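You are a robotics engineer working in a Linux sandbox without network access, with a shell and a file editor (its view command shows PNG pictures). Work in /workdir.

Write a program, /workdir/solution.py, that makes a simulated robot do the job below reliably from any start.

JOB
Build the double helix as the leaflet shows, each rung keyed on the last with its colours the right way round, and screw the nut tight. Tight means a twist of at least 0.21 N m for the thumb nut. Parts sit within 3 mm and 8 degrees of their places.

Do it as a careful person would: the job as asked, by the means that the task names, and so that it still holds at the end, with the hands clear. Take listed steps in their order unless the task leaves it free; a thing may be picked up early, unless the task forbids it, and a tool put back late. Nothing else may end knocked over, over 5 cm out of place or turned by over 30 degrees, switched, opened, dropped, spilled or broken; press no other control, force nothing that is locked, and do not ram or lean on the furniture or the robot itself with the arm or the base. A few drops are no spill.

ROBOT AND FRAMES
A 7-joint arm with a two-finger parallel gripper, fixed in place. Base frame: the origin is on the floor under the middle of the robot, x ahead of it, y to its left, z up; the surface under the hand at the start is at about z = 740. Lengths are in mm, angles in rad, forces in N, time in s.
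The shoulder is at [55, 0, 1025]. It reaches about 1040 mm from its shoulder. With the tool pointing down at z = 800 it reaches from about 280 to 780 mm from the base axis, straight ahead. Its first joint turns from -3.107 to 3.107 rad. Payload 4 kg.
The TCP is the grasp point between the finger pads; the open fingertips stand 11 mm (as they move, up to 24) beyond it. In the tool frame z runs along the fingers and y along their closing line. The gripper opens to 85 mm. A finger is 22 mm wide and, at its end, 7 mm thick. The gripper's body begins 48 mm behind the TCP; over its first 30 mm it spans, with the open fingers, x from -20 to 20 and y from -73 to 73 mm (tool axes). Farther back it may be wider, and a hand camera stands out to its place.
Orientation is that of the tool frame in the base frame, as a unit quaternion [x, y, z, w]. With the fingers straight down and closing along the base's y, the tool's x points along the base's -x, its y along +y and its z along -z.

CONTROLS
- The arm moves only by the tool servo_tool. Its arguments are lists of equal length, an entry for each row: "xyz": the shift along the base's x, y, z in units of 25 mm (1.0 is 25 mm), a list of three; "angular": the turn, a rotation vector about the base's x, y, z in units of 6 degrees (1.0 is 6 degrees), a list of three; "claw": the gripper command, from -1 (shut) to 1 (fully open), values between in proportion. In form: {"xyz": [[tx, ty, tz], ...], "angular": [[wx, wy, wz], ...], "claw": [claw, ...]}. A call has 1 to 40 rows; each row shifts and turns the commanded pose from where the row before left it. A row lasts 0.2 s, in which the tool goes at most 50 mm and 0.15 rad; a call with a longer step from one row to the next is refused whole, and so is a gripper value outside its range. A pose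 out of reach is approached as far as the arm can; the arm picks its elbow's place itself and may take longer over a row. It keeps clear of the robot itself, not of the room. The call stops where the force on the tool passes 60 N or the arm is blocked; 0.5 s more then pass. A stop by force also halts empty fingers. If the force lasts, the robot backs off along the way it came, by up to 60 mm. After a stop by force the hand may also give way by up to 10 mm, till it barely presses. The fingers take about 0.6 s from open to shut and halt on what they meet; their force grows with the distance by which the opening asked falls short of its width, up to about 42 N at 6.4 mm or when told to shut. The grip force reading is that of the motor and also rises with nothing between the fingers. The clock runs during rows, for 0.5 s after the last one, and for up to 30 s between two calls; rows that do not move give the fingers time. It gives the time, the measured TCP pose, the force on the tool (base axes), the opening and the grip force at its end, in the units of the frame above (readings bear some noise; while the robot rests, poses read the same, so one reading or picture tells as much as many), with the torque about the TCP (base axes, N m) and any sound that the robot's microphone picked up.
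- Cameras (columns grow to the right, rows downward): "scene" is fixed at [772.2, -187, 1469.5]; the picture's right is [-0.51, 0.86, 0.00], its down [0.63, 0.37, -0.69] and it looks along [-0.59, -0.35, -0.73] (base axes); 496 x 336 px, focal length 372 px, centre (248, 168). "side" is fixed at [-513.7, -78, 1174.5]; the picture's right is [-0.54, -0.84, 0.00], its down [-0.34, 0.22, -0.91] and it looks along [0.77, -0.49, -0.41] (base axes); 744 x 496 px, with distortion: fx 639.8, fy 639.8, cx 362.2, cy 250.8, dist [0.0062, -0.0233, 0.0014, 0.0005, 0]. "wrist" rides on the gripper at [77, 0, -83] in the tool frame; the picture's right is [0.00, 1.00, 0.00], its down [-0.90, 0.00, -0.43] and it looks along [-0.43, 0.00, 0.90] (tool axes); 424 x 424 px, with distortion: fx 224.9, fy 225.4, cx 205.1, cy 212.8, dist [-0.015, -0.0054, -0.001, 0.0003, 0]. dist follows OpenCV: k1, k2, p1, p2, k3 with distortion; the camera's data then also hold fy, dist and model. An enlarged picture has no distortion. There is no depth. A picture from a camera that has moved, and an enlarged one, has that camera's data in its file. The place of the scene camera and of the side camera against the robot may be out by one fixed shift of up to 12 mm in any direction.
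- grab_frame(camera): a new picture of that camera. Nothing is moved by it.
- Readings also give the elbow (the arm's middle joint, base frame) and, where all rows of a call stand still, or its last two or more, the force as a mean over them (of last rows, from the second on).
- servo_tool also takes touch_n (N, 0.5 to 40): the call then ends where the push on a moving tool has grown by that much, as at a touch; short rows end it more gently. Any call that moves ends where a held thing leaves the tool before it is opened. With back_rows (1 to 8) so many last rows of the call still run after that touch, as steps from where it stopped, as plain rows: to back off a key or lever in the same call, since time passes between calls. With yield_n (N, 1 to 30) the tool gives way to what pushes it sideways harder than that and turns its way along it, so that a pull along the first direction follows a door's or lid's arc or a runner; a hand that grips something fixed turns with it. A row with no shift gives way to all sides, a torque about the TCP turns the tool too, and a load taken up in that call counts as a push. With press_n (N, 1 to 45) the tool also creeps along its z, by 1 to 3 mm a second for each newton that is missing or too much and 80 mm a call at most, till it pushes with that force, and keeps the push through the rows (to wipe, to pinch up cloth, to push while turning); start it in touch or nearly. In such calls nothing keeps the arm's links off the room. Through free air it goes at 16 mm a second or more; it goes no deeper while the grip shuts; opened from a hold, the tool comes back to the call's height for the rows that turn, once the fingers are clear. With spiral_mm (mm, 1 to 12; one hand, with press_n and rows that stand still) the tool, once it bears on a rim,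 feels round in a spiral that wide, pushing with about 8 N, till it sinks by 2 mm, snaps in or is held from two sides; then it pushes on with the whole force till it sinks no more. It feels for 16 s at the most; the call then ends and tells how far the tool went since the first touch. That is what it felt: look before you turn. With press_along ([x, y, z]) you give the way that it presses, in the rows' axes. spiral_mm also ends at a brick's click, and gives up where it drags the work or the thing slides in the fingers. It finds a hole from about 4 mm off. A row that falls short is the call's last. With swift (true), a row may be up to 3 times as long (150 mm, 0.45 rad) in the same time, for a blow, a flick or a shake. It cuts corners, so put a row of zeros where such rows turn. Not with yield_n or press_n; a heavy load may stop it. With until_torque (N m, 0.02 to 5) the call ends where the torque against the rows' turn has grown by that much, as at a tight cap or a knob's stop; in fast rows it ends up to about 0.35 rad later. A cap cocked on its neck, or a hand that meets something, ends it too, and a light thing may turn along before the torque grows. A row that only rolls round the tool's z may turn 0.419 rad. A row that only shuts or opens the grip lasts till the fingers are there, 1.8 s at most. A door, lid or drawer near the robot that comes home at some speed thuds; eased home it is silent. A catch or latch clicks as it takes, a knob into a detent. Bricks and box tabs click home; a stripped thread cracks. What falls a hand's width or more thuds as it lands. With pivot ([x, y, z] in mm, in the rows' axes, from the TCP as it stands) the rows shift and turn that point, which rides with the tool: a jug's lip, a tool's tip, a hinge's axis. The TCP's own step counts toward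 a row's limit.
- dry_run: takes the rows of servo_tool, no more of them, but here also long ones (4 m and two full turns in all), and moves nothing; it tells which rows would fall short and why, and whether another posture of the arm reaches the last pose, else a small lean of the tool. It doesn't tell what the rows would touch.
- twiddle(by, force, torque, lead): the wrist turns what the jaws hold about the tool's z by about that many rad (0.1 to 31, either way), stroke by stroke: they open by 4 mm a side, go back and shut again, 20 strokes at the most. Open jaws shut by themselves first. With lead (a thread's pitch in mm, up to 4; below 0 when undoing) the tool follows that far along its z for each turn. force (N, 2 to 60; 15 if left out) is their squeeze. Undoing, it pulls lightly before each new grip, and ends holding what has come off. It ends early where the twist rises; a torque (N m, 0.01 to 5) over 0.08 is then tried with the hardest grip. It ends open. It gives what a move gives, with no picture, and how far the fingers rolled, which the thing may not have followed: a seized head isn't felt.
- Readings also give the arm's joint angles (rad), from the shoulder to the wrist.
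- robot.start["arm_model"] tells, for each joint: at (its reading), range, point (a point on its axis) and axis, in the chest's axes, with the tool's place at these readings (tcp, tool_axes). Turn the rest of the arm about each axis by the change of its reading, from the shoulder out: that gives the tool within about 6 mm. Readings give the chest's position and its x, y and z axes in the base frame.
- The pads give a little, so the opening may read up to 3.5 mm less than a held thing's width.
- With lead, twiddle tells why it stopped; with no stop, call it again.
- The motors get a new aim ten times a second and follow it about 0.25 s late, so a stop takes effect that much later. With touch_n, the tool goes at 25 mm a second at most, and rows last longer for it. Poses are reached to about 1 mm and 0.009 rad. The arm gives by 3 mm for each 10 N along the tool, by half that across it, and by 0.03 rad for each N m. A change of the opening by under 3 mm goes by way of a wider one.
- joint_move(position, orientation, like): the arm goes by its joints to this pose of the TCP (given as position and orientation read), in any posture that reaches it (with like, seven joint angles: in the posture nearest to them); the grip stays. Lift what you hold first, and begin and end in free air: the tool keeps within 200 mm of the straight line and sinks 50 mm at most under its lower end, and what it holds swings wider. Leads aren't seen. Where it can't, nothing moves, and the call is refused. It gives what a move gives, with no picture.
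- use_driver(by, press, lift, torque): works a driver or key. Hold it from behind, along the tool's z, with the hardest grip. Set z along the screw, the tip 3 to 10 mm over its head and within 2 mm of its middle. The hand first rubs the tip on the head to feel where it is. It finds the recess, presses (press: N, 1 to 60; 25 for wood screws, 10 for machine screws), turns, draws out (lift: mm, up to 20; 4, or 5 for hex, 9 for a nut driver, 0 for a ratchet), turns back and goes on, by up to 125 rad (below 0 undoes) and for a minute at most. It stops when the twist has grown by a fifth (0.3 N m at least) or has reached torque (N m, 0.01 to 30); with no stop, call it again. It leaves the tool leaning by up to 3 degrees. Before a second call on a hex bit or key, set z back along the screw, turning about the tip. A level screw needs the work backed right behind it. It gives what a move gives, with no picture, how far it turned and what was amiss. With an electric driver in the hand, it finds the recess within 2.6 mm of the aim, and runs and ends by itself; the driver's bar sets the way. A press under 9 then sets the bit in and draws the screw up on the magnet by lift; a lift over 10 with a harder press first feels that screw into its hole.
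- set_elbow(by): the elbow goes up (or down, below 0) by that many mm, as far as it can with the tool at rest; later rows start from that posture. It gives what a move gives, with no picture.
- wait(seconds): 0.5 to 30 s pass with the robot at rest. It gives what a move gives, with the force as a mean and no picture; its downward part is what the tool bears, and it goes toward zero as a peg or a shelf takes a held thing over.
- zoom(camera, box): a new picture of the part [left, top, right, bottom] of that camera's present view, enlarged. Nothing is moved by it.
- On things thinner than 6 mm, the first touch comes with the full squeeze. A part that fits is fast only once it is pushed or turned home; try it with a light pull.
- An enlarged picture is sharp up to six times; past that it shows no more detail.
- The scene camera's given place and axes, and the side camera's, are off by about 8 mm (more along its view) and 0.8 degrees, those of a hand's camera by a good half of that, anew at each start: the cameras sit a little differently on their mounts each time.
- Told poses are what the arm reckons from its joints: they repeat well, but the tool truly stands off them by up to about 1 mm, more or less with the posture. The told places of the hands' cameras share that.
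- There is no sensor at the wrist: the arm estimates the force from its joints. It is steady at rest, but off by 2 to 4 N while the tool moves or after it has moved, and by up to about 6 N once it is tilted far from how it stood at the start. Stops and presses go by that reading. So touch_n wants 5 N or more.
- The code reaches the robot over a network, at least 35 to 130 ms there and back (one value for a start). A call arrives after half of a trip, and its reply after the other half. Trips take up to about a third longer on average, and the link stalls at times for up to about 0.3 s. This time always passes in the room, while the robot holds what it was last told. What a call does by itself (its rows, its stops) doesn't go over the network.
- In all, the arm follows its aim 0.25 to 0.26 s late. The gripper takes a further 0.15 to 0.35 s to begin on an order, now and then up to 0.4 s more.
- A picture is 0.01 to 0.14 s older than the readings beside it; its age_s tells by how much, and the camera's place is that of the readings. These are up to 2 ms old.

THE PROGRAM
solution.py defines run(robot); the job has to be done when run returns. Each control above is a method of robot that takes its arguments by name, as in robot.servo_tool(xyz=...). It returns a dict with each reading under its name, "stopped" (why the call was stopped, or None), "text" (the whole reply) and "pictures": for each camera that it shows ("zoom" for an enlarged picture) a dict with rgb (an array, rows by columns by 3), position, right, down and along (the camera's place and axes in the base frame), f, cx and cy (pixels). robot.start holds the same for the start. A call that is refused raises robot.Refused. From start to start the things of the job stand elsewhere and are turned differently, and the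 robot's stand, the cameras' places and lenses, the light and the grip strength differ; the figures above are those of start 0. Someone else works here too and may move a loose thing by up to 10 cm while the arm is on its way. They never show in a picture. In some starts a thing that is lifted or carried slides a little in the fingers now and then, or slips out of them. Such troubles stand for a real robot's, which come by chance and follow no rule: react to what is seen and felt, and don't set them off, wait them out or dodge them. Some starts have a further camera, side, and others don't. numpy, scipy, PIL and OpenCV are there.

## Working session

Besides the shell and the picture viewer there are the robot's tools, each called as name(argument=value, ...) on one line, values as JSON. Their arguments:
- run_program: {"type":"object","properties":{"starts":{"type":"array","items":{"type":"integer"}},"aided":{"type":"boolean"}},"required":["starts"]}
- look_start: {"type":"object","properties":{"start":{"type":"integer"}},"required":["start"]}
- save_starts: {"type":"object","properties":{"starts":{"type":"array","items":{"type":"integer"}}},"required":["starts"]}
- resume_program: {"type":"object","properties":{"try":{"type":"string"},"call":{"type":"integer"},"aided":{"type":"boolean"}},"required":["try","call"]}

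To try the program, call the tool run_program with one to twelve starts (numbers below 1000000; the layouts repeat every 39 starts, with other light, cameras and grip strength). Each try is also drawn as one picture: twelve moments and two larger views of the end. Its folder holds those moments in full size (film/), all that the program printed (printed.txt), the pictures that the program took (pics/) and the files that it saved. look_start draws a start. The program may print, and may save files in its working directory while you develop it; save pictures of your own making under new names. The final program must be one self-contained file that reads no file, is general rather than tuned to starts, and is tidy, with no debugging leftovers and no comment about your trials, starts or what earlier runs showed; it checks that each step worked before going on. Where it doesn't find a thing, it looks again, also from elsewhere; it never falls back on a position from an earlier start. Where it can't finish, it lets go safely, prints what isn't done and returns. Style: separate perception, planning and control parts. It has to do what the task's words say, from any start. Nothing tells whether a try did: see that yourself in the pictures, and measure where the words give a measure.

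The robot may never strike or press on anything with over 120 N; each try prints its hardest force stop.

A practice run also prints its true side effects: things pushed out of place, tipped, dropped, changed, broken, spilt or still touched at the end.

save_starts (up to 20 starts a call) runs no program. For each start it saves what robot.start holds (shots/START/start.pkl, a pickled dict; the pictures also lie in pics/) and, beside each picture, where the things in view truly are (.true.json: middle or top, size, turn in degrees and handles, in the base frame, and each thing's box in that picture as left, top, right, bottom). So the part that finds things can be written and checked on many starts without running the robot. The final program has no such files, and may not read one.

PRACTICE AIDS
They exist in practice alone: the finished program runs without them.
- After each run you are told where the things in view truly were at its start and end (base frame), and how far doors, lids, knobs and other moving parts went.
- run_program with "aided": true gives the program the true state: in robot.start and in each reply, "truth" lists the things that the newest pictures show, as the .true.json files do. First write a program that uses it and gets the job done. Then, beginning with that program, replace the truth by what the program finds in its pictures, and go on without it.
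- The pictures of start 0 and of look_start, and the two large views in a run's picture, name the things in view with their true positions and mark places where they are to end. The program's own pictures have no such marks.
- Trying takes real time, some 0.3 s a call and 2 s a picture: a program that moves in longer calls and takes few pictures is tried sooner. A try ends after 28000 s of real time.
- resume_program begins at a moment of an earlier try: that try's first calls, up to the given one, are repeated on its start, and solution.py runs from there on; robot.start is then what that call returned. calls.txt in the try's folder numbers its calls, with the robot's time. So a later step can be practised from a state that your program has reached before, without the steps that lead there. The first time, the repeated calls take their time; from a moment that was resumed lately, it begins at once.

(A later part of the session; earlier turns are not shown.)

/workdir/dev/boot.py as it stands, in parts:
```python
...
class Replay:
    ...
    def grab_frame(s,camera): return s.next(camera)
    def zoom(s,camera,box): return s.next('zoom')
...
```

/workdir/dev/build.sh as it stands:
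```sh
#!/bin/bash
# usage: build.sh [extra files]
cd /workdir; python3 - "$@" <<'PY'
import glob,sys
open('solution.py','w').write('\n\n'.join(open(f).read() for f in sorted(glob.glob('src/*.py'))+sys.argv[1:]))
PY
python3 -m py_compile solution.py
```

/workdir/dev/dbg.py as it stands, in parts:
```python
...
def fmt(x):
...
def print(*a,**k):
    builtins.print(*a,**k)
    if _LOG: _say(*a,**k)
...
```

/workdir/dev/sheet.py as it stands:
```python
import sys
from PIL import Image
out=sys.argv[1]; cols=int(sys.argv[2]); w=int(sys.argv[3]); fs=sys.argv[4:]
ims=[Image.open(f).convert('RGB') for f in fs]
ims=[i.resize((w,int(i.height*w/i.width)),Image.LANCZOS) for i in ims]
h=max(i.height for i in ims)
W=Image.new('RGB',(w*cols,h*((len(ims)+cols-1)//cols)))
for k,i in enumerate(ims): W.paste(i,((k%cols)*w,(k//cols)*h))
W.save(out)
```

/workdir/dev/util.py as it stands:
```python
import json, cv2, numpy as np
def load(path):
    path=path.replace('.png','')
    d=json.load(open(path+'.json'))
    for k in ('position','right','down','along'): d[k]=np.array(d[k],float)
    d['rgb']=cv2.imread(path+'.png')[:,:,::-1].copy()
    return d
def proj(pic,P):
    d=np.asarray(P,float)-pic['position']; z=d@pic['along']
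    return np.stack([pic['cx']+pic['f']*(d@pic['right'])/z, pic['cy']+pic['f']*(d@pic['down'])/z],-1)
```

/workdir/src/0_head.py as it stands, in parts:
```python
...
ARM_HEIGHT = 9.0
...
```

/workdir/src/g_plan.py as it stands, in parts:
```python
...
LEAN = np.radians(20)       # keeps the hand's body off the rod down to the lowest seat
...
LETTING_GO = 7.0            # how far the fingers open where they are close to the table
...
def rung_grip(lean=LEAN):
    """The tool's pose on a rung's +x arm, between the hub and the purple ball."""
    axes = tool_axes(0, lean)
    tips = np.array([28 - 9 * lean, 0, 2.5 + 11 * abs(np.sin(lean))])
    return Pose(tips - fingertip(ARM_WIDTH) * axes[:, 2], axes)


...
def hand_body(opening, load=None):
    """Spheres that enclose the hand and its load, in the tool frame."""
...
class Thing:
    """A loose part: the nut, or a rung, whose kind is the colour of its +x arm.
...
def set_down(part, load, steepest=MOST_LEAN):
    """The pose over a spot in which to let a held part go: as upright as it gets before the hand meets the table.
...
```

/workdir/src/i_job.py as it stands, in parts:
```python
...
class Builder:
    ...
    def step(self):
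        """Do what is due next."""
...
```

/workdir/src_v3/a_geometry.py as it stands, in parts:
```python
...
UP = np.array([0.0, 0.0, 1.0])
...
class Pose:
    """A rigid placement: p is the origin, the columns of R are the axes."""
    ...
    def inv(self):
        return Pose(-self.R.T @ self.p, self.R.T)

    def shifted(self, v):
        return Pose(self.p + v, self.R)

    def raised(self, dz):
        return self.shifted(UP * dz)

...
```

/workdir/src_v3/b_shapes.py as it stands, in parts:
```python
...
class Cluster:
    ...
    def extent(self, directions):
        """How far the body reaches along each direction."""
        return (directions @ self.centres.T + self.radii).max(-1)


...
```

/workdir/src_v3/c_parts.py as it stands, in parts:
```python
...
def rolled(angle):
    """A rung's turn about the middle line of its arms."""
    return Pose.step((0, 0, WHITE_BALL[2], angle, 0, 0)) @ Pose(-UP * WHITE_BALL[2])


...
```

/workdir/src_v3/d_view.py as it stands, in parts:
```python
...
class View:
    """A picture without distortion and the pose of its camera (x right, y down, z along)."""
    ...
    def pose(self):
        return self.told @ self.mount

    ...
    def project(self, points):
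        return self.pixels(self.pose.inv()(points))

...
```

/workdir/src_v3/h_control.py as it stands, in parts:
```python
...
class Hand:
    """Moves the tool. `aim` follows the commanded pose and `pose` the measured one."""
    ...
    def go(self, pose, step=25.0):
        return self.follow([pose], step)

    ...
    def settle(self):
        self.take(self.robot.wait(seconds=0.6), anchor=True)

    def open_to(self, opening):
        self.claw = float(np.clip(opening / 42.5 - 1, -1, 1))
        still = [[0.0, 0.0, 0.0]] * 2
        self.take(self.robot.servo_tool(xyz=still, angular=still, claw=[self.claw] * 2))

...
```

View /tmp/s28.png

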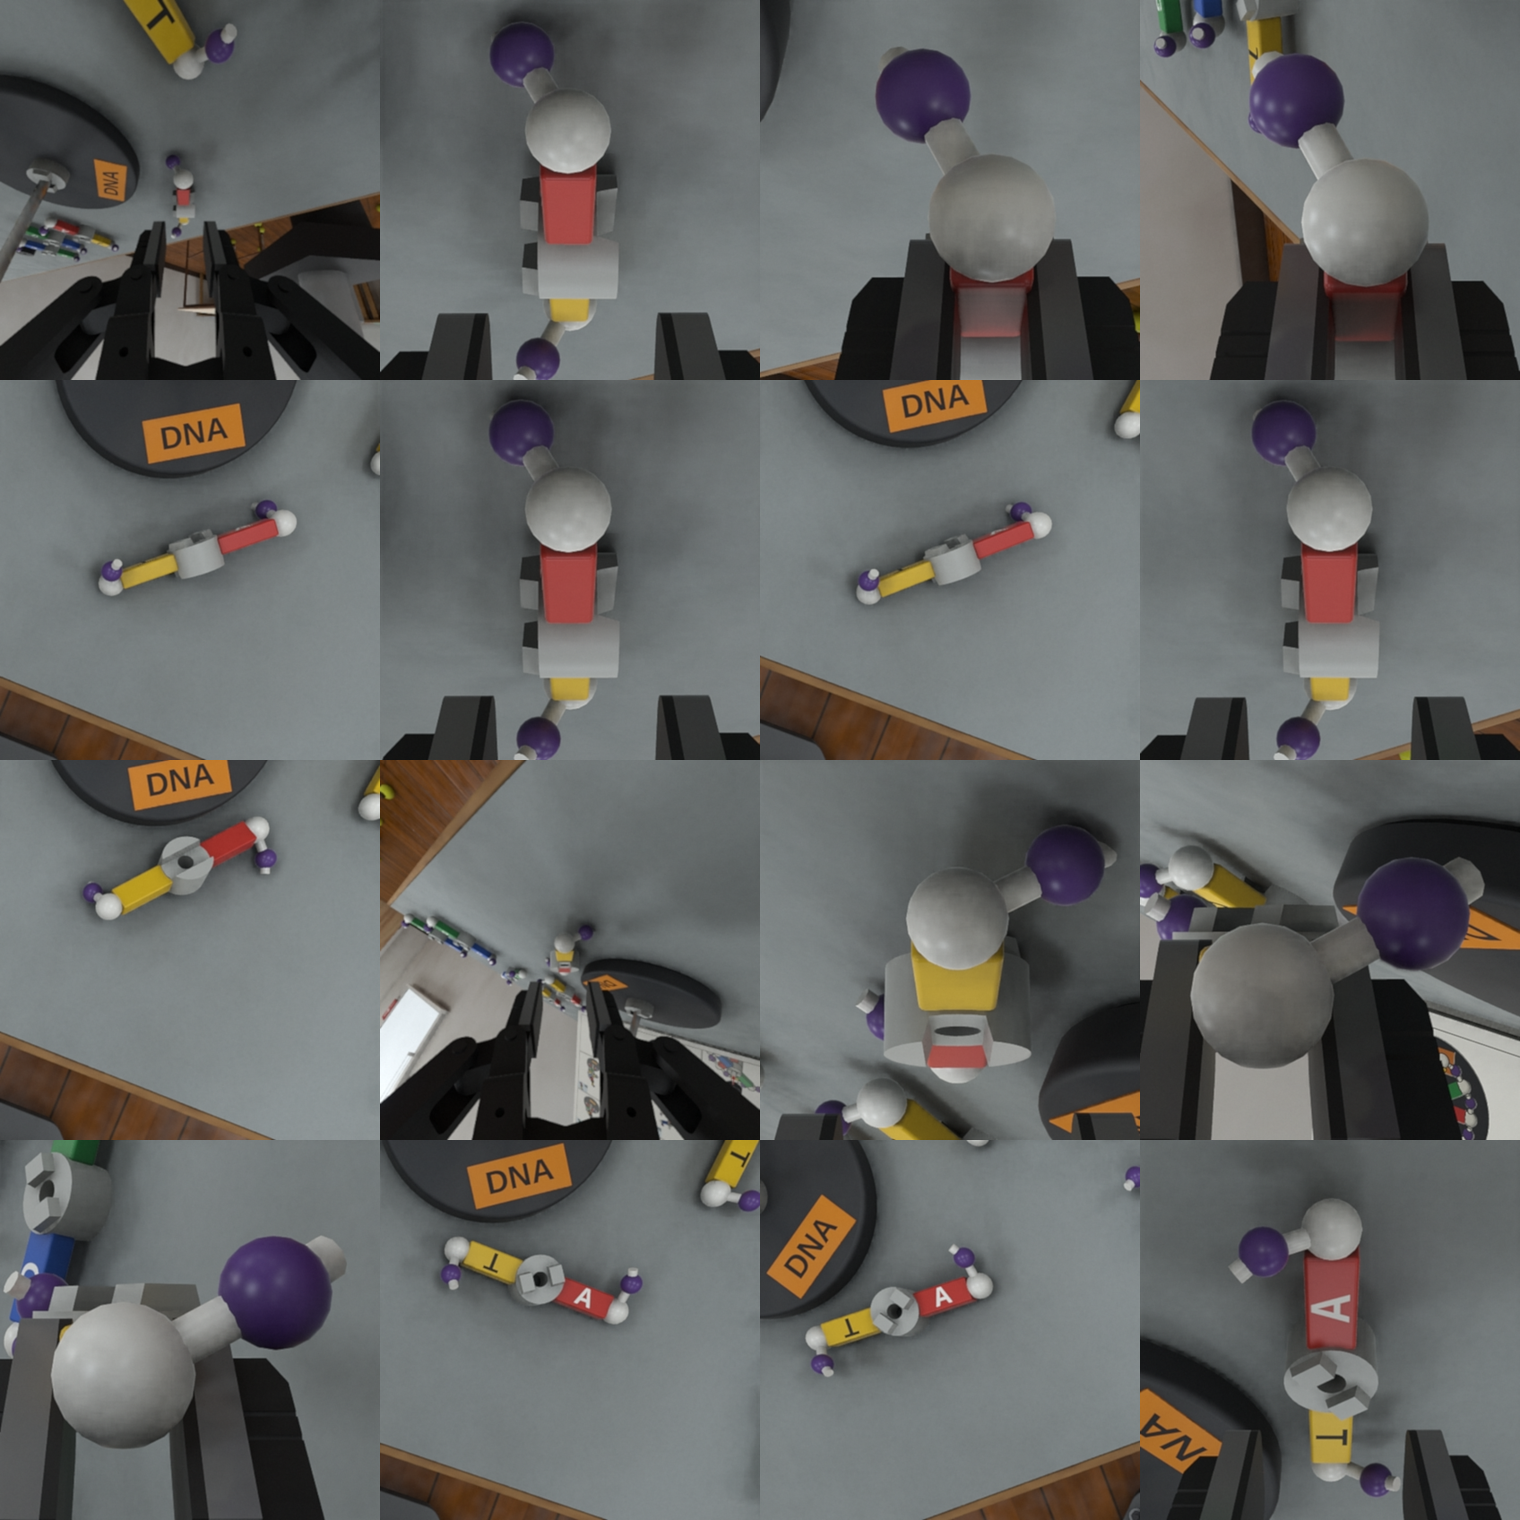

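```bash
cd /workdir && sed -n 200,214p runs/041_start28/calls.txt; cat > dev/x9.py <<'E'
def run(robot):
    w=robot.wait(seconds=0.5)
    robot.start.update({k:v for k,v in w.items() if k!='pictures'})
    hand=Hand(robot); hand.claw=-1
    print(fmt(hand))
    def shot():
        robot.grab_frame(camera='wrist')
        v=View(robot.grab_frame(camera='scene')['pictures']['scene'])
        u=v.project(P0[None])[0]
        robot.zoom(camera='scene',box=[float(x) for x in (u[0]-45,u[1]-35,u[0]+45,u[1]+35)])
    P0=hand.pose(UP*20)
    shot()
    hand.open_to(ARM_HEIGHT+LETTING_GO); print(fmt(hand)); shot()
    hand.settle(); shot()
    for k in range(4):
        hand.go(hand.aim@Pose(-UP*6),10); print(fmt(hand)); shot()
E
dev/build.sh dev/dbg.py dev/x9.py
```

```text
200 335.3 s servo_tool
201 336.7 s servo_tool
202 338.7 s servo_tool
203 338.8 s zoom
204 342.6 s servo_tool
205 343.8 s wait
206 343.9 s zoom
207 344.8 s servo_tool
208 347.2 s servo_tool
209 348.6 s servo_tool
210 350.4 s servo_tool
211 355.0 s servo_tool
212 356.2 s wait
213 358.0 s servo_tool
214 358.1 s grab_frame
```

resume_program(try="041_start28", call=208)

```text
start 28: the program ran to its end; ended at 357 s after 28 calls; force stops 0; side effects: none; picture: runs/043_start28/film.png
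truly, at the start (base frame, mm): helix stand middle [504.0, -329.0, 847.0], turned -102.0 degrees; red and yellow rung middle [538.0, -161.0, 753.0], turned -50.0 degrees; green and blue rung middle [185.0, -460.0, 752.0], turned 140.0 degrees; red and yellow rung middle [430.0, -458.0, 753.0], turned -51.0 degrees; green and blue rung middle [643.0, -50.0, 753.0], turned 136.0 degrees; green and blue rung middle [340.0, -360.0, 753.0], turned -43.0 degrees; red and yellow rung middle [669.0, -299.0, 753.0], turned 141.0 degrees; green and blue rung middle [254.0, -416.0, 753.0], turned 143.0 degrees; red and yellow rung middle [407.0, -563.0, 753.0], turned -62.0 degrees; red and yellow rung middle [718.0, -247.0, 753.0], turned -46.0 degrees; green and blue rung middle [601.0, -124.0, 753.0], turned -52.0 degrees; thumb nut middle [704.0, -27.0, 749.0], turned 25.0 degrees; helix leaflet middle [697.0, -531.0, 873.0], turned -135.0 degrees
truly, at the end (base frame, mm): helix stand middle [504.0, -329.0, 847.0], turned -102.0 degrees; red and yellow rung middle [538.0, -161.0, 753.0], turned -50.0 degrees; green and blue rung middle [185.0, -460.0, 752.0], turned 140.0 degrees; red and yellow rung middle [430.0, -458.0, 753.0], turned -51.0 degrees; green and blue rung middle [643.0, -50.0, 753.0], turned 136.0 degrees; green and blue rung middle [323.0, -510.0, 753.0], turned 60.0 degrees; red and yellow rung middle [383.0, -290.0, 755.0], turned -85.0 degrees; green and blue rung middle [254.0, -416.0, 753.0], turned 143.0 degrees; red and yellow rung middle [407.0, -563.0, 753.0], turned -62.0 degrees; red and yellow rung middle [718.0, -247.0, 753.0], turned -46.0 degrees; green and blue rung middle [601.0, -124.0, 753.0], turned -52.0 degrees; thumb nut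 middle [704.0, -27.0, 749.0], turned 25.0 degrees; helix leaflet middle [697.0, -531.0, 873.0], turned -135.0 degrees
t348 <343.2 -325.6 780.0|63.4 0.1 -51.0> e[0. 0. 0.] F[1.4, -0.5, 3.9] o10.1 j[-1.3  1.1  0.2  1.6 -1.   1.5  1.3]  
t350 <343.2 -325.4 779.1|62.9 0.1 -51.0> e[ 0.   0.2 -0.9] F[0.6, 0.0, 1.7] o15.7 j[-1.3  1.1  0.2  1.6 -1.   1.5  1.3]  
t353 <338.9 -328.8 781.7|62.7 0.1 -51.0> e[-0.1 -0.  -0. ] F[1.7, -0.6, 0.1] o15.7 j[-1.3  1.1  0.2  1.6 -1.   1.5  1.3]  
t354 <334.8 -332.9 784.4|62.9 0.1 -51.0> e[-0.  -0.8 -0.1] F[1.1, 1.4, -0.2] o15.7 j[-1.3  1.1  0.2  1.6 -1.   1.5  1.3]  
t355 <330.4 -335.7 787.3|62.8 0.2 -51.0> e[-0.3 -0.2  0.1] F[1.9, 1.8, -0.7] o15.7 j[-1.3  1.1  0.2  1.6 -1.   1.5  1.3]  
t356 <326.5 -338.8 789.6|62.7 0.1 -51.0> e[-0.   0.  -0.3] F[2.5, 0.5, -1.0] o15.7 j[-1.3  1.1  0.2  1.6 -1.   1.5  1.3]
```

```bash
cd /workdir && cp final_v1.py solution.py; ls runs/043_start28/pics/*.png | tail -22; F=$(ls runs/043_start28/pics/*_zoom.png | tail -7); W=$(ls runs/043_start28/pics/*_wrist.png | tail -7); python dev/sheet.py /tmp/s28.png 4 400 $F $W
```

```text
runs/043_start28/pics/245_wrist.png
runs/043_start28/pics/246_scene.png
runs/043_start28/pics/247_zoom.png
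runs/043_start28/pics/249_wrist.png
runs/043_start28/pics/250_scene.png
runs/043_start28/pics/251_zoom.png
runs/043_start28/pics/253_wrist.png
runs/043_start28/pics/254_scene.png
runs/043_start28/pics/255_zoom.png
runs/043_start28/pics/257_wrist.png
runs/043_start28/pics/258_scene.png
runs/043_start28/pics/259_zoom.png
runs/043_start28/pics/261_wrist.png
runs/043_start28/pics/262_scene.png
runs/043_start28/pics/263_zoom.png
runs/043_start28/pics/265_wrist.png
runs/043_start28/pics/266_scene.png
runs/043_start28/pics/267_zoom.png
runs/043_start28/pics/269_wrist.png
runs/043_start28/pics/270_scene.png
runs/043_start28/pics/271_zoom.png
```

View /tmp/s28.png

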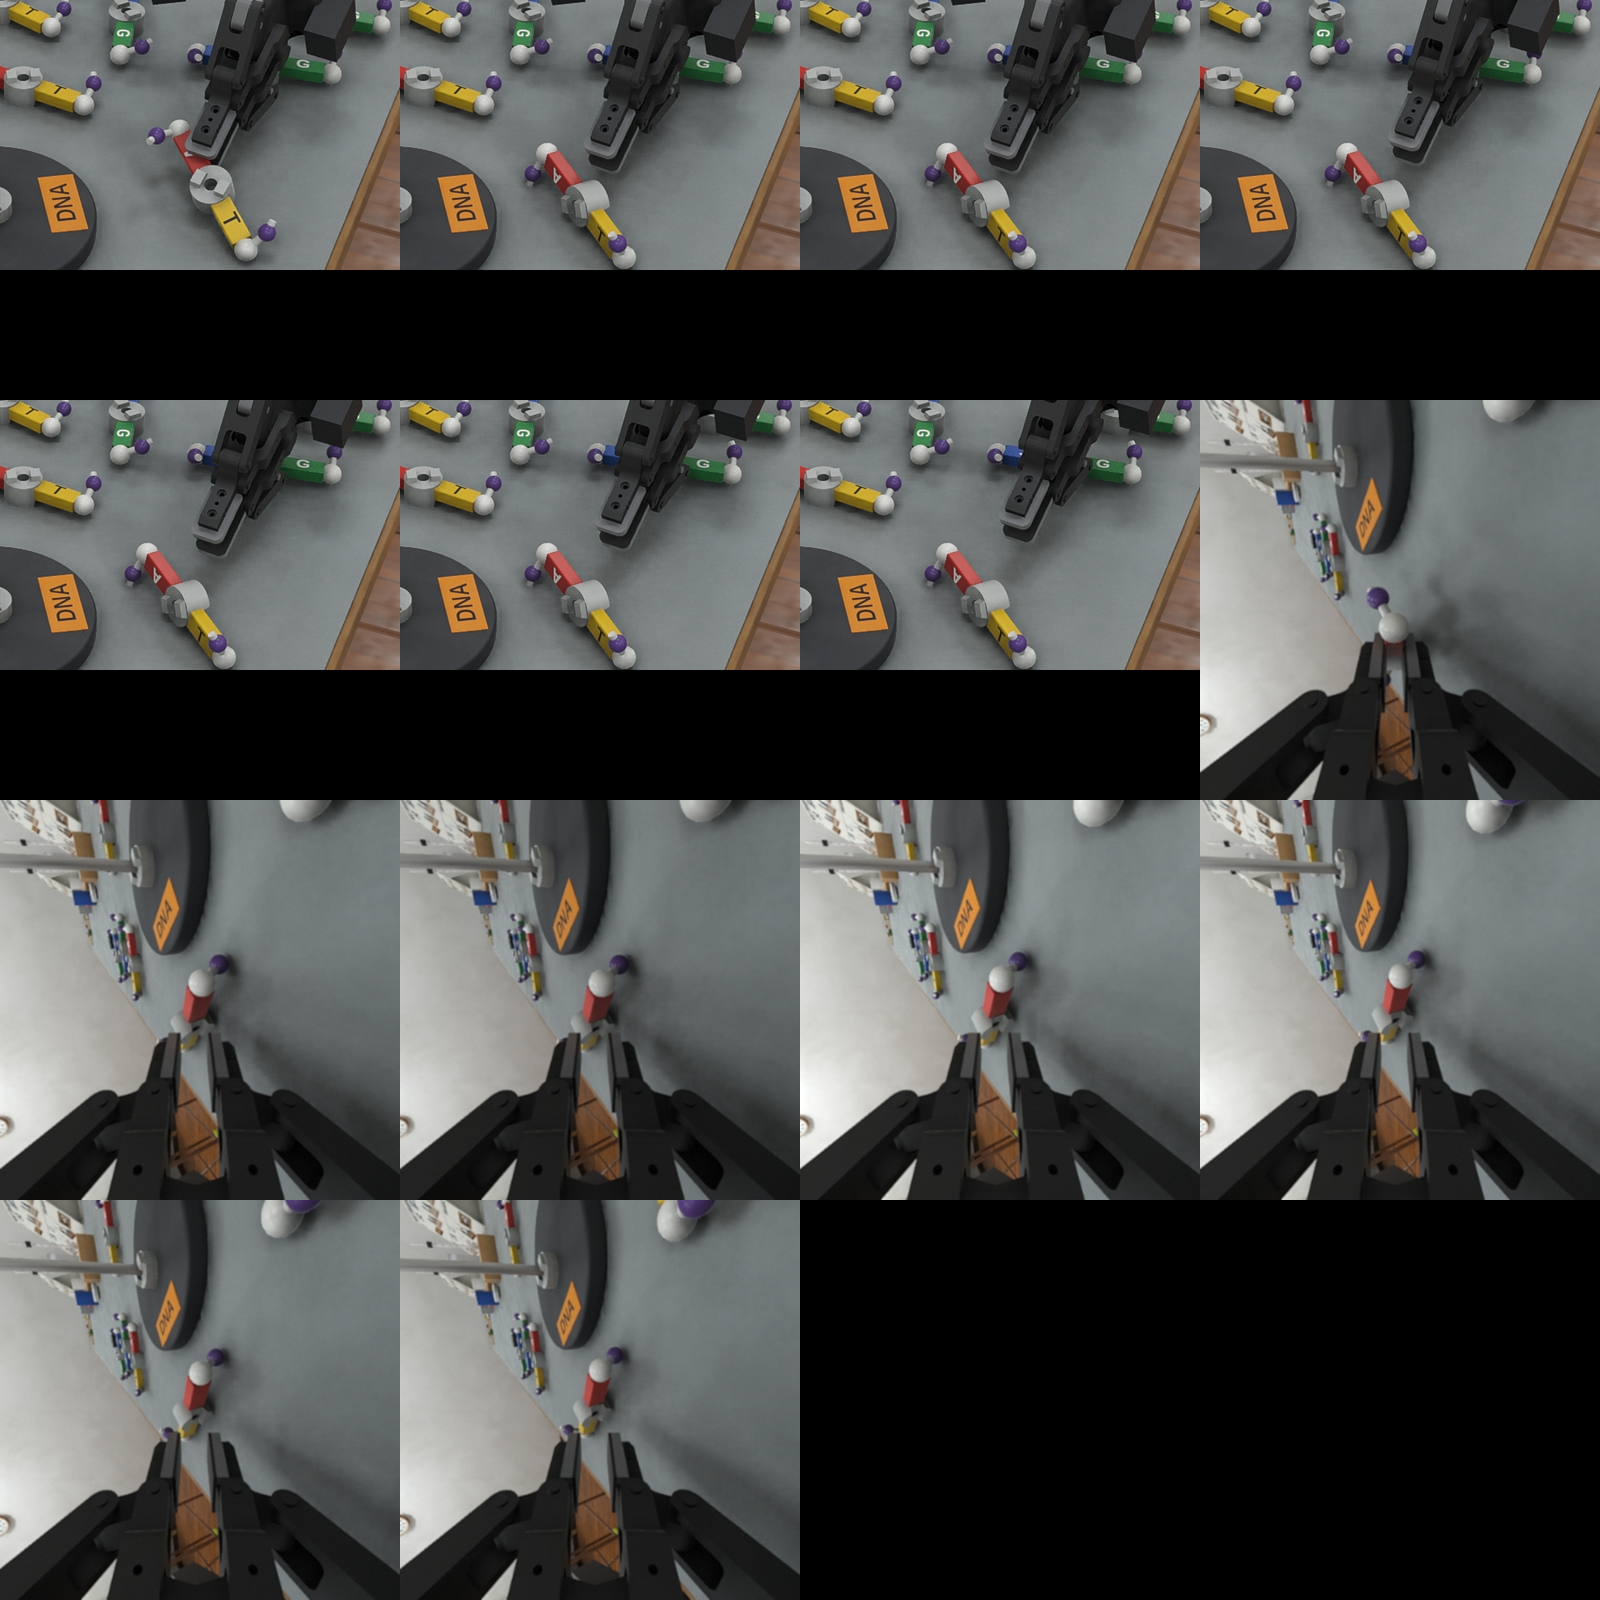

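```bash
cd /workdir && cat > dev/t26.py <<'E'
exec(open('/workdir/dev/boot.py').read())
part=Thing('red',Pose(),True)
for name,hold in [((side,round(lean,2),sh),rolled(side*np.pi/2)@rung_grip(lean).shifted((2,0,3))@Pose(-UP*sh)) for side,lean in ((-1,0),(1,0),(1,LEAN),(1,0.7)) for sh in (0,2.5,5)]:
    load=hold.inv()
    rest=set_down(part,load)
    print(name,'rest',fmt(rest),'slant %.0f com %.1f arm z %.1f'%(np.degrees(rest.slant),rest(UP*10)[2],rest((28,0,10.5))[2]), 'tool tilt %.0f'%np.degrees((rest@hold).tilt))
    # pure roll options
    out=[]
    for roll in range(25,60,5):
        R=Pose.step((0,0,0,-name[0]*np.radians(roll),0,0))
        z=part.body.extent(-R.R[2]); R=R.raised(z)
        tool=R@hold
        h=tool.p[2]-hand_body(ARM_HEIGHT+LETTING_GO).extent(-tool.R[2])
        out.append('%d:tilt%.0f gap%.1f com%.1f'%(roll,np.degrees(tool.tilt),h,R(UP*10)[2]))
    print('    ',' | '.join(out))
E
python dev/t26.py; ls dev; grep -n "put\b" runs/0[23]*/trace.txt | awk '{print $0}' | grep -v " 0.[0-9][0-9] <\| [0-4].[0-9][0-9] <" | cut -c1-230 | head -40
```

```text
(-1, 0, 0) rest <2.0 4.7 10.0|27.7 -13.1 -0.0> slant 31 com 18.6 arm z 25.5 tool tilt 63
     25:tilt65 gap-14.1 com14.0 | 30:tilt60 gap-5.5 com14.6 | 35:tilt55 gap-0.8 com15.0 | 40:tilt50 gap0.3 com15.4 | 45:tilt45 gap1.4 com15.7 | 50:tilt40 gap2.4 com15.9 | 55:tilt35 gap3.3 com16.0
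(-1, 0, 2.5) rest <2.0 4.7 10.0|27.7 -13.1 -0.0> slant 31 com 18.6 arm z 25.5 tool tilt 63
     25:tilt65 gap-13.1 com14.0 | 30:tilt60 gap-4.3 com14.6 | 35:tilt55 gap0.7 com15.0 | 40:tilt50 gap1.9 com15.4 | 45:tilt45 gap3.1 com15.7 | 50:tilt40 gap4.3 com15.9 | 55:tilt35 gap5.4 com16.0
(-1, 0, 5) rest <2.0 4.7 10.0|27.7 -13.1 -0.0> slant 31 com 18.6 arm z 25.5 tool tilt 63
     25:tilt65 gap-12.0 com14.0 | 30:tilt60 gap-3.0 com14.6 | 35:tilt55 gap2.1 com15.0 | 40:tilt50 gap3.5 com15.4 | 45:tilt45 gap4.9 com15.7 | 50:tilt40 gap6.2 com15.9 | 55:tilt35 gap7.4 com16.0
(1, 0, 0) rest <2.0 -4.7 10.0|-27.7 -13.1 -0.0> slant 31 com 18.6 arm z 25.5 tool tilt 63
     25:tilt65 gap-14.1 com14.0 | 30:tilt60 gap-5.5 com14.6 | 35:tilt55 gap-0.8 com15.0 | 40:tilt50 gap0.3 com15.4 | 45:tilt45 gap1.4 com15.7 | 50:tilt40 gap2.4 com15.9 | 55:tilt35 gap3.3 com16.0
(1, 0, 2.5) rest <2.0 -4.7 10.0|-27.7 -13.1 -0.0> slant 31 com 18.6 arm z 25.5 tool tilt 63
     25:tilt65 gap-13.1 com14.0 | 30:tilt60 gap-4.3 com14.6 | 35:tilt55 gap0.7 com15.0 | 40:tilt50 gap1.9 com15.4 | 45:tilt45 gap3.1 com15.7 | 50:tilt40 gap4.3 com15.9 | 55:tilt35 gap5.4 com16.0
(1, 0, 5) rest <2.0 -4.7 10.0|-27.7 -13.1 -0.0> slant 31 com 18.6 arm z 25.5 tool tilt 63
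     25:tilt65 gap-12.0 com14.0 | 30:tilt60 gap-3.0 com14.6 | 35:tilt55 gap2.1 com15.0 | 40:tilt50 gap3.5 com15.4 | 45:tilt45 gap4.9 com15.7 | 50:tilt40 gap6.2 com15.9 | 55:tilt35 gap7.4 com16.0
(1, np.float64(0.35), 0) rest <1.5 -4.7 6.9|-28.3 -9.6 0.0> slant 30 com 15.6 arm z 20.8 tool tilt 60
     25:tilt67 gap-14.7 com14.0 | 30:tilt62 gap-6.2 com14.6 | 35:tilt57 gap0.2 com15.0 | 40:tilt53 gap1.4 com15.4 | 45:tilt48 gap2.5 com15.7 | 50:tilt44 gap3.6 com15.9 | 55:tilt40 gap4.7 com16.0
(1, np.float64(0.35), 2.5) rest <1.5 -4.7 6.9|-28.3 -9.6 0.0> slant 30 com 15.6 arm z 20.8 tool tilt 60
     25:tilt67 gap-13.8 com14.0 | 30:tilt62 gap-5.1 com14.6 | 35:tilt57 gap1.6 com15.0 | 40:tilt53 gap2.9 com15.4 | 45:tilt48 gap4.2 com15.7 | 50:tilt44 gap5.4 com15.9 | 55:tilt40 gap6.6 com16.0
(1, np.float64(0.35), 5) rest <1.4 -4.3 7.9|-25.5 -8.8 -0.0> slant 27 com 16.8 arm z 21.6 tool tilt 63
     25:tilt67 gap-12.8 com14.0 | 30:tilt62 gap-3.9 com14.6 | 35:tilt57 gap2.9 com15.0 | 40:tilt53 gap4.4 com15.4 | 45:tilt48 gap5.9 com15.7 | 50:tilt44 gap7.2 com15.9 | 55:tilt40 gap8.5 com16.0
(1, 0.7, 0) rest <2.7 -3.6 12.8|-21.1 -16.8 0.0> slant 27 com 21.7 arm z 30.3 tool tilt 63
     25:tilt71 gap-19.7 com14.0 | 30:tilt68 gap-12.1 com14.6 | 35:tilt64 gap-4.5 com15.0 | 40:tilt61 gap1.9 com15.4 | 45:tilt57 gap3.1 com15.7 | 50:tilt54 gap4.2 com15.9 | 55:tilt51 gap5.3 com16.0
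(1, 0.7, 2.5) rest <2.7 -3.6 12.8|-21.1 -16.8 0.0> slant 27 com 21.7 arm z 30.3 tool tilt 63
     25:tilt71 gap-18.9 com14.0 | 30:tilt68 gap-11.1 com14.6 | 35:tilt64 gap-3.4 com15.0 | 40:tilt61 gap3.1 com15.4 | 45:tilt57 gap4.4 com15.7 | 50:tilt54 gap5.7 com15.9 | 55:tilt51 gap6.9 com16.0
(1, 0.7, 5) rest <2.7 -3.6 12.8|-21.1 -16.8 0.0> slant 27 com 21.7 arm z 30.3 tool tilt 63
     25:tilt71 gap-18.1 com14.0 | 30:tilt68 gap-10.2 com14.6 | 35:tilt64 gap-2.3 com15.0 | 40:tilt61 gap4.3 com15.4 | 45:tilt57 gap5.8 com15.7 | 50:tilt54 gap7.2 com15.9 | 55:tilt51 gap8.4 com16.0
a.png
b.png
ba.py
boot.py
build.sh
dbg.py
e1.py
e10.py
e11.py
e12.py
e13.py
e14.py
e2.py
e3.py
e4.py
e5.py
e6.py
e7.py
e8.py
e9.py
ed.py
final.sh
fitrung.py
fitstand.py
head.py
judge.py
leaf0.png
lib0.py
lib1.py
mkresume.py
o.png
p.pkl
scenes.png
sheet.py
state.py
sum.sh
t1.py
t10.py
t11.py
t12.py
t13.py
t14.py
t2.py
t20.py
t21.py
t22.py
t23.py
t24.py
t25.py
t26.py
t3.py
t4.py
t5.py
t6.py
t7.py
t8.py
t9.py
t_detect.py
t_lay.py
t_reach.py
t_work.py
util.py
wrists.png
x1.py
x10.py
x2.py
x3.py
x4.py
x5.py
x6.py
x7.py
x8.py
x9.pygrep: runs/0[23]*/trace.txt: No such file or directory
```

```bash
cd /workdir && P=runs/041_start28/pics; ls $P | grep png | awk -F_ '$1>=50 && $1<=110' | tr '\n' ' '; sed -n 50,78p runs/041_start28/calls.txt | tr '\n' ';'; python dev/sheet.py /tmp/s28.png 3 530 $P/072_scene.png $P/079_scene.png $P/083_zoom.png $P/093_wrist.png $P/113_zoom.png $P/158_zoom.png
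```

```text
050_zoom.png 051_scene.png 055_scene.png 057_scene.png 059_scene.png 062_wrist.png 063_zoom.png 070_zoom.png 071_zoom.png 072_scene.png 077_scene.png 079_scene.png 082_zoom.png 083_zoom.png 093_wrist.png 096_wrist.png 097_zoom.png 101_wrist.png 105_wrist.png 106_scene.png 109_zoom.png 50 97.5 s servo_tool;51 98.7 s wait;52 98.8 s grab_frame;53 99.0 s zoom;54 100.2 s servo_tool;55 101.0 s servo_tool;56 102.6 s servo_tool;57 104.0 s servo_tool;58 105.4 s servo_tool;59 105.5 s zoom;60 105.7 s zoom;61 108.5 s grab_frame;62 117.2 s servo_tool;63 123.4 s servo_tool;64 123.5 s grab_frame;65 125.4 s servo_tool;66 125.5 s grab_frame;67 126.9 s servo_tool;68 128.1 s wait;69 128.2 s zoom;70 128.3 s zoom;71 130.6 s servo_tool;72 131.6 s servo_tool;73 132.8 s servo_tool;74 134.7 s servo_tool;75 138.9 s servo_tool;76 140.1 s wait;77 141.7 s servo_tool;78 141.8 s grab_frame;
```

View /tmp/s28.png

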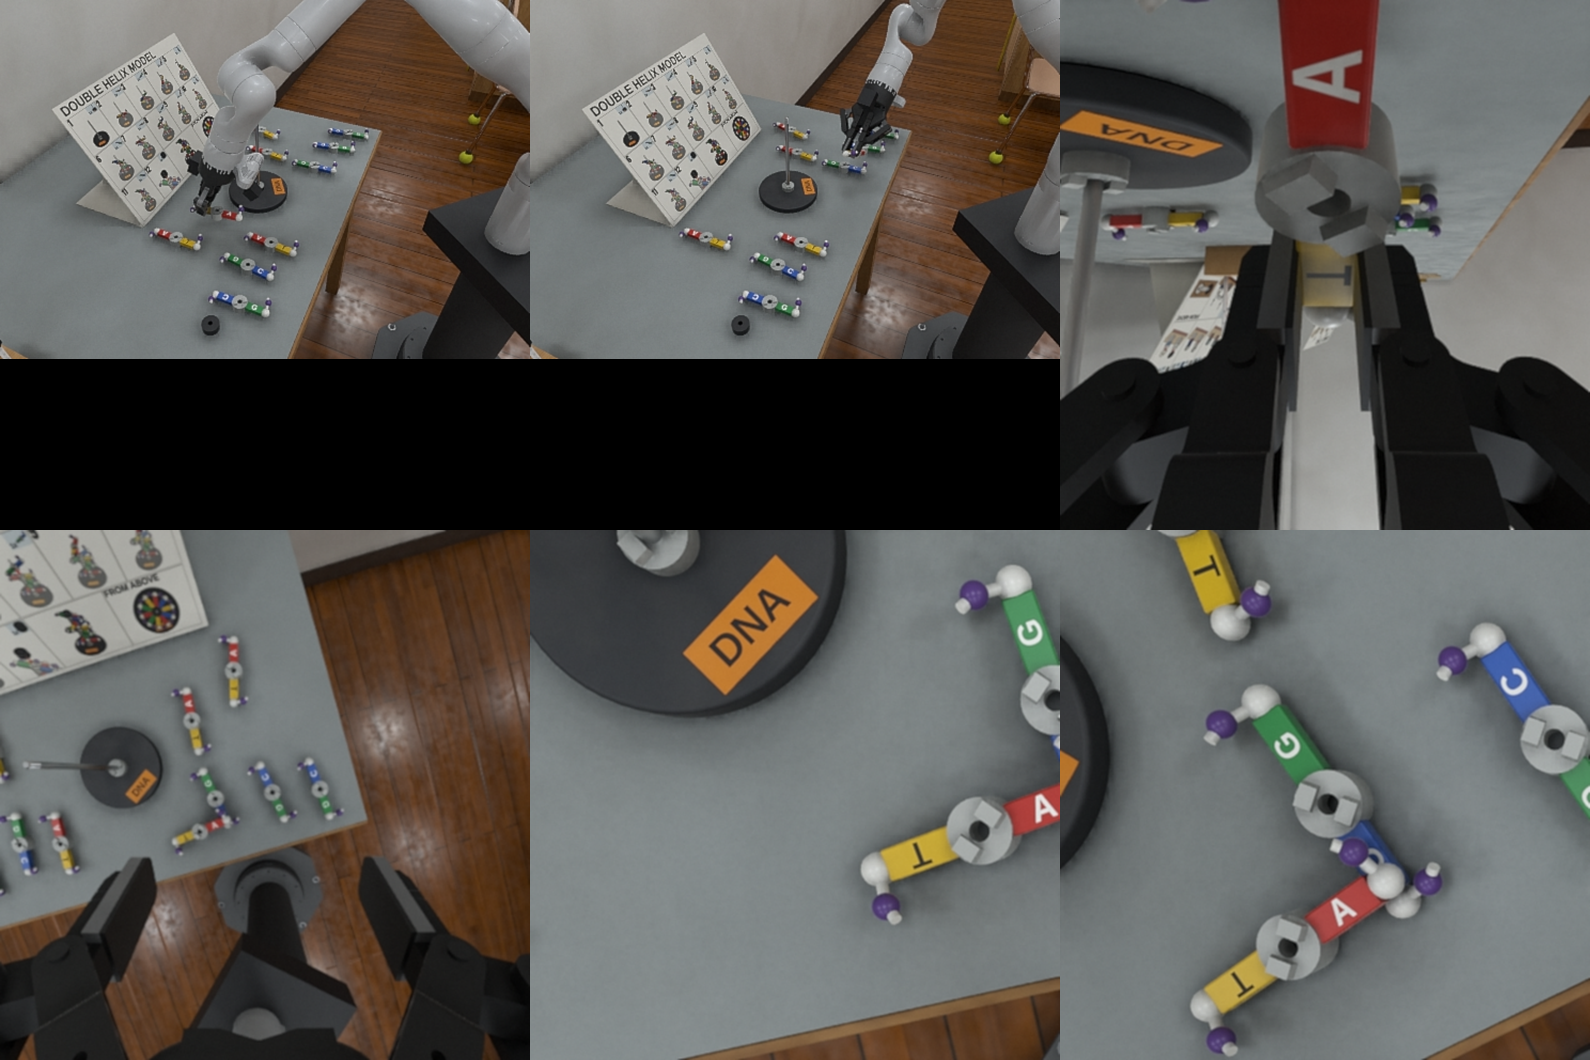

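```bash
cd /workdir && grep -n "mount\|level\|held\|put\|shut" runs/042_start28/trace.txt | head -14 | cut -c1-220; sed -n 1,202p src/e_detect.py | grep -n "class Palette" ; awk '/class Palette/,/^def /' src/e_detect.py; cat src/0_head.py | tail -30
```

```text
19:mount <-0.1 -1.7 2.7|0.7 -0.0 0.1> <503.0 -329.2 739.9|0.0 0.0 -102.6> [0.43 0.34 0.24 0.36 0.47]
23:level 0 red <668.0 -299.4 739.8|0.0 0.0 141.3>
29:shut t90 <642.9 -278.4 768.9|0.2 20.0 140.8> e[ 0.  -0.3  0.2] F[0.1, -1.0, 0.3] o14.0 j[-0.7  1.  -0.5  1.5  1.   0.6  2.1]  
30:#22 held held 0.92 <-21.2 0.3 38.7|-0.6 19.9 -0.4>
34:#27 held held 0.89 <-21.3 -0.0 38.4|0.1 20.0 0.1>
36:#29 held held 0.91 <-21.3 0.2 38.4|-0.3 19.9 0.0>
38:#30 held held 0.92 <-21.2 0.3 38.6|-0.4 20.0 -0.0>
41:#31 held held 0.76 <-21.3 0.1 38.5|-0.1 19.9 0.0>
42:#32 held held 0.79 <-21.2 0.2 38.8|-0.3 20.0 0.0>
45:level 1 blue <252.5 -415.9 739.9|0.0 0.0 144.0>
50:shut t140 <280.0 -436.0 768.8|0.2 20.1 -36.8> e[ 0.3  0.2 -0.2] F[1.0, -0.8, 0.0] o14.0 j[-1.1  1.  -0.1  1.3  0.2  1.2  0.2]  
51:#40 held held 0.83 <-21.6 -0.0 39.0|-0.6 20.0 -0.2>
54:#43 held held 0.87 <-21.0 0.1 38.8|-0.4 20.2 -0.1>
57:#45 held held 0.88 <-20.8 -0.2 38.3|-0.5 20.1 -0.0>
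31:class Palette(Colours):
class Palette(Colours):
    """The colours of a view, looked up at points in space."""

    def __init__(self, view):
        super().__init__(view.rgb)
        self.view = view

    def at(self, name, points):
        """For those of the points that the view shows, whether they have that colour."""
        columns, rows = self.view.project(points[self.view.shows(points)]).round().astype(int).T
        return self.mask(name)[rows, columns]

    def purple_share(self, pose):
        """How much of the places of a rung's purple balls is purple: this tells which way up it lies."""
        purple = self.at("purple", pose(PURPLE_CORES))
        return purple.sum() / max(len(purple), 9)

    def agreement(self, pose, colour):
        """How well the colours bear out a rung at that pose, with that colour on its +x arm."""
        patches = (("purple", PURPLE_CORES), (colour, ARM_TOP), (PARTNER[colour], HALF_TURN(ARM_TOP)))
        return sum((self.at(name, pose(patch)) - 0.5).sum() / len(patch) for name, patch in patches)

    def arm_colour(self, pose):
        """The colour of a rung's +x arm, judged from both arms; None if they do not tell."""
        votes = {name: self.at(name, pose(ARM_TOP)).sum() + self.at(other, pose(HALF_TURN(ARM_TOP))).sum()
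                 for name, other in PARTNER.items()}
        best = max(votes, key=votes.get)
        return best if votes[best] >= max(12, 0.7 * sum(votes.values())) else None


class TableMap(Colours):
    """A view redrawn as seen from straight above, true to scale at height z."""

    CELL = 2.0

    def __init__(self, view, z, centre, radius):
        self.origin, self.z = np.asarray(centre[:2]) - radius, z
        ticks = np.arange(0, 2 * radius, self.CELL)
        cells = np.stack(np.meshgrid(ticks, ticks), -1) / self.CELL
        points = self.place(cells)
        coarse = points[::3, ::3]
        valid = view.shows(coarse.reshape(-1, 3)).reshape(coarse.shape[:2])
        valid = np.repeat(np.repeat(valid, 3, 0), 3, 1)[:len(ticks), :len(ticks)]
        smooth = cv2.GaussianBlur(view.rgb, (0, 0), max(0.4 * self.CELL * view.f / (view.pose.p[2] - z), 0.3))
        super().__init__(view.sample(view.project(points), smooth), valid)

    def place(self, cells):
        xy = self.origin + np.asarray(cells, float) * self.CELL
        return np.concatenate([xy, np.full_like(xy[..., :1], self.z)], -1)

    def arms(self, name):
        """Middles of the patches of a colour that may be a rung's arm, which its letter can cut in two."""
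        mask, found = self.mask(name).astype(np.uint8), []
        mask &= cv2.blur(mask.astype(np.float32), (3, 3)) > 0.3
        for gap, smallest in ((9, 50), (3, 200)):
            labels, count = ndimage.label(cv2.dilate(mask, np.ones((gap, gap), np.uint8)))
            areas = np.bincount(labels[mask > 0], minlength=count + 1)[1:] * self.CELL ** 2
            for (rows, columns), area in zip(ndimage.find_objects(labels), areas):
                p = self.place(((columns.start + columns.stop - 1) / 2, (rows.start + rows.stop - 1) / 2))
                if smallest < area < 1100 and all(np.linalg.norm(p - q) > 5 for q in found):
                    found.append(p)
        return found

    def ring_mean(self, values, inner, outer):
        """For each cell, the mean of the values in the ring around it, and the share of the ring in view."""
        ticks = np.arange(-int(outer / self.CELL), int(outer / self.CELL) + 1) * self.CELL
        r = np.hypot(*np.meshgrid(ticks, ticks))
        ring = ((r >= inner) & (r <= outer)).astype(np.float32)
        total, seen = (cv2.filter2D(m.astype(np.float32), -1, ring / ring.sum(), borderType=cv2.BORDER_CONSTANT)
                       for m in (values * self.valid, self.valid))
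        return total / np.maximum(seen, 0.05), seen

    def peaks(self, score, least, apart):
        top = ndimage.maximum_filter(score, int(2 * apart / self.CELL))
        rows, columns = np.nonzero((score == top) & (score > least))
        found = []
        for i in np.argsort(-score[rows, columns]):
            p = self.place((columns[i], rows[i]))
            if all(np.linalg.norm(p - q) > apart for q in found):
                found.append(p)
        return found


def find_rungs(view, table, centre, radius):
import itertools

import cv2
import numpy as np
from scipy import ndimage
from scipy.optimize import brentq, linear_sum_assignment
from scipy.spatial import ConvexHull
from scipy.spatial.transform import Rotation

# The leaflet: the colours of one strand from the bottom up. With the label toward the
# reader it starts on the right and turns anticlockwise, seen from above.
STRAND = ("red", "green", "yellow", "blue", "blue", "red", "green", "yellow", "red", "blue")
PARTNER = {"red": "yellow", "yellow": "red", "green": "blue", "blue": "green"}
TWIST = np.radians(36)

# The kit.
TABLE_Z = 740.0
HUB_HEIGHT = 17.0
ARM_WIDTH = 14.0
ARM_HEIGHT = 9.0
COLLAR_TOP = 26.0
KEY_HEIGHT = 4.0
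ROD_TOP = 214.0
NUT_HEIGHT = 19.0
NUT_WIDTH = 31.0
NUT_SEAT = COLLAR_TOP + len(STRAND) * HUB_HEIGHT + KEY_HEIGHT
THREAD_PITCH = 1.25

EDGE_CONTRAST = 0.012       # the weakest relative change per pixel that counts as an edge
SURE = 0.5                  # the share of an outline that proves a part is there
```

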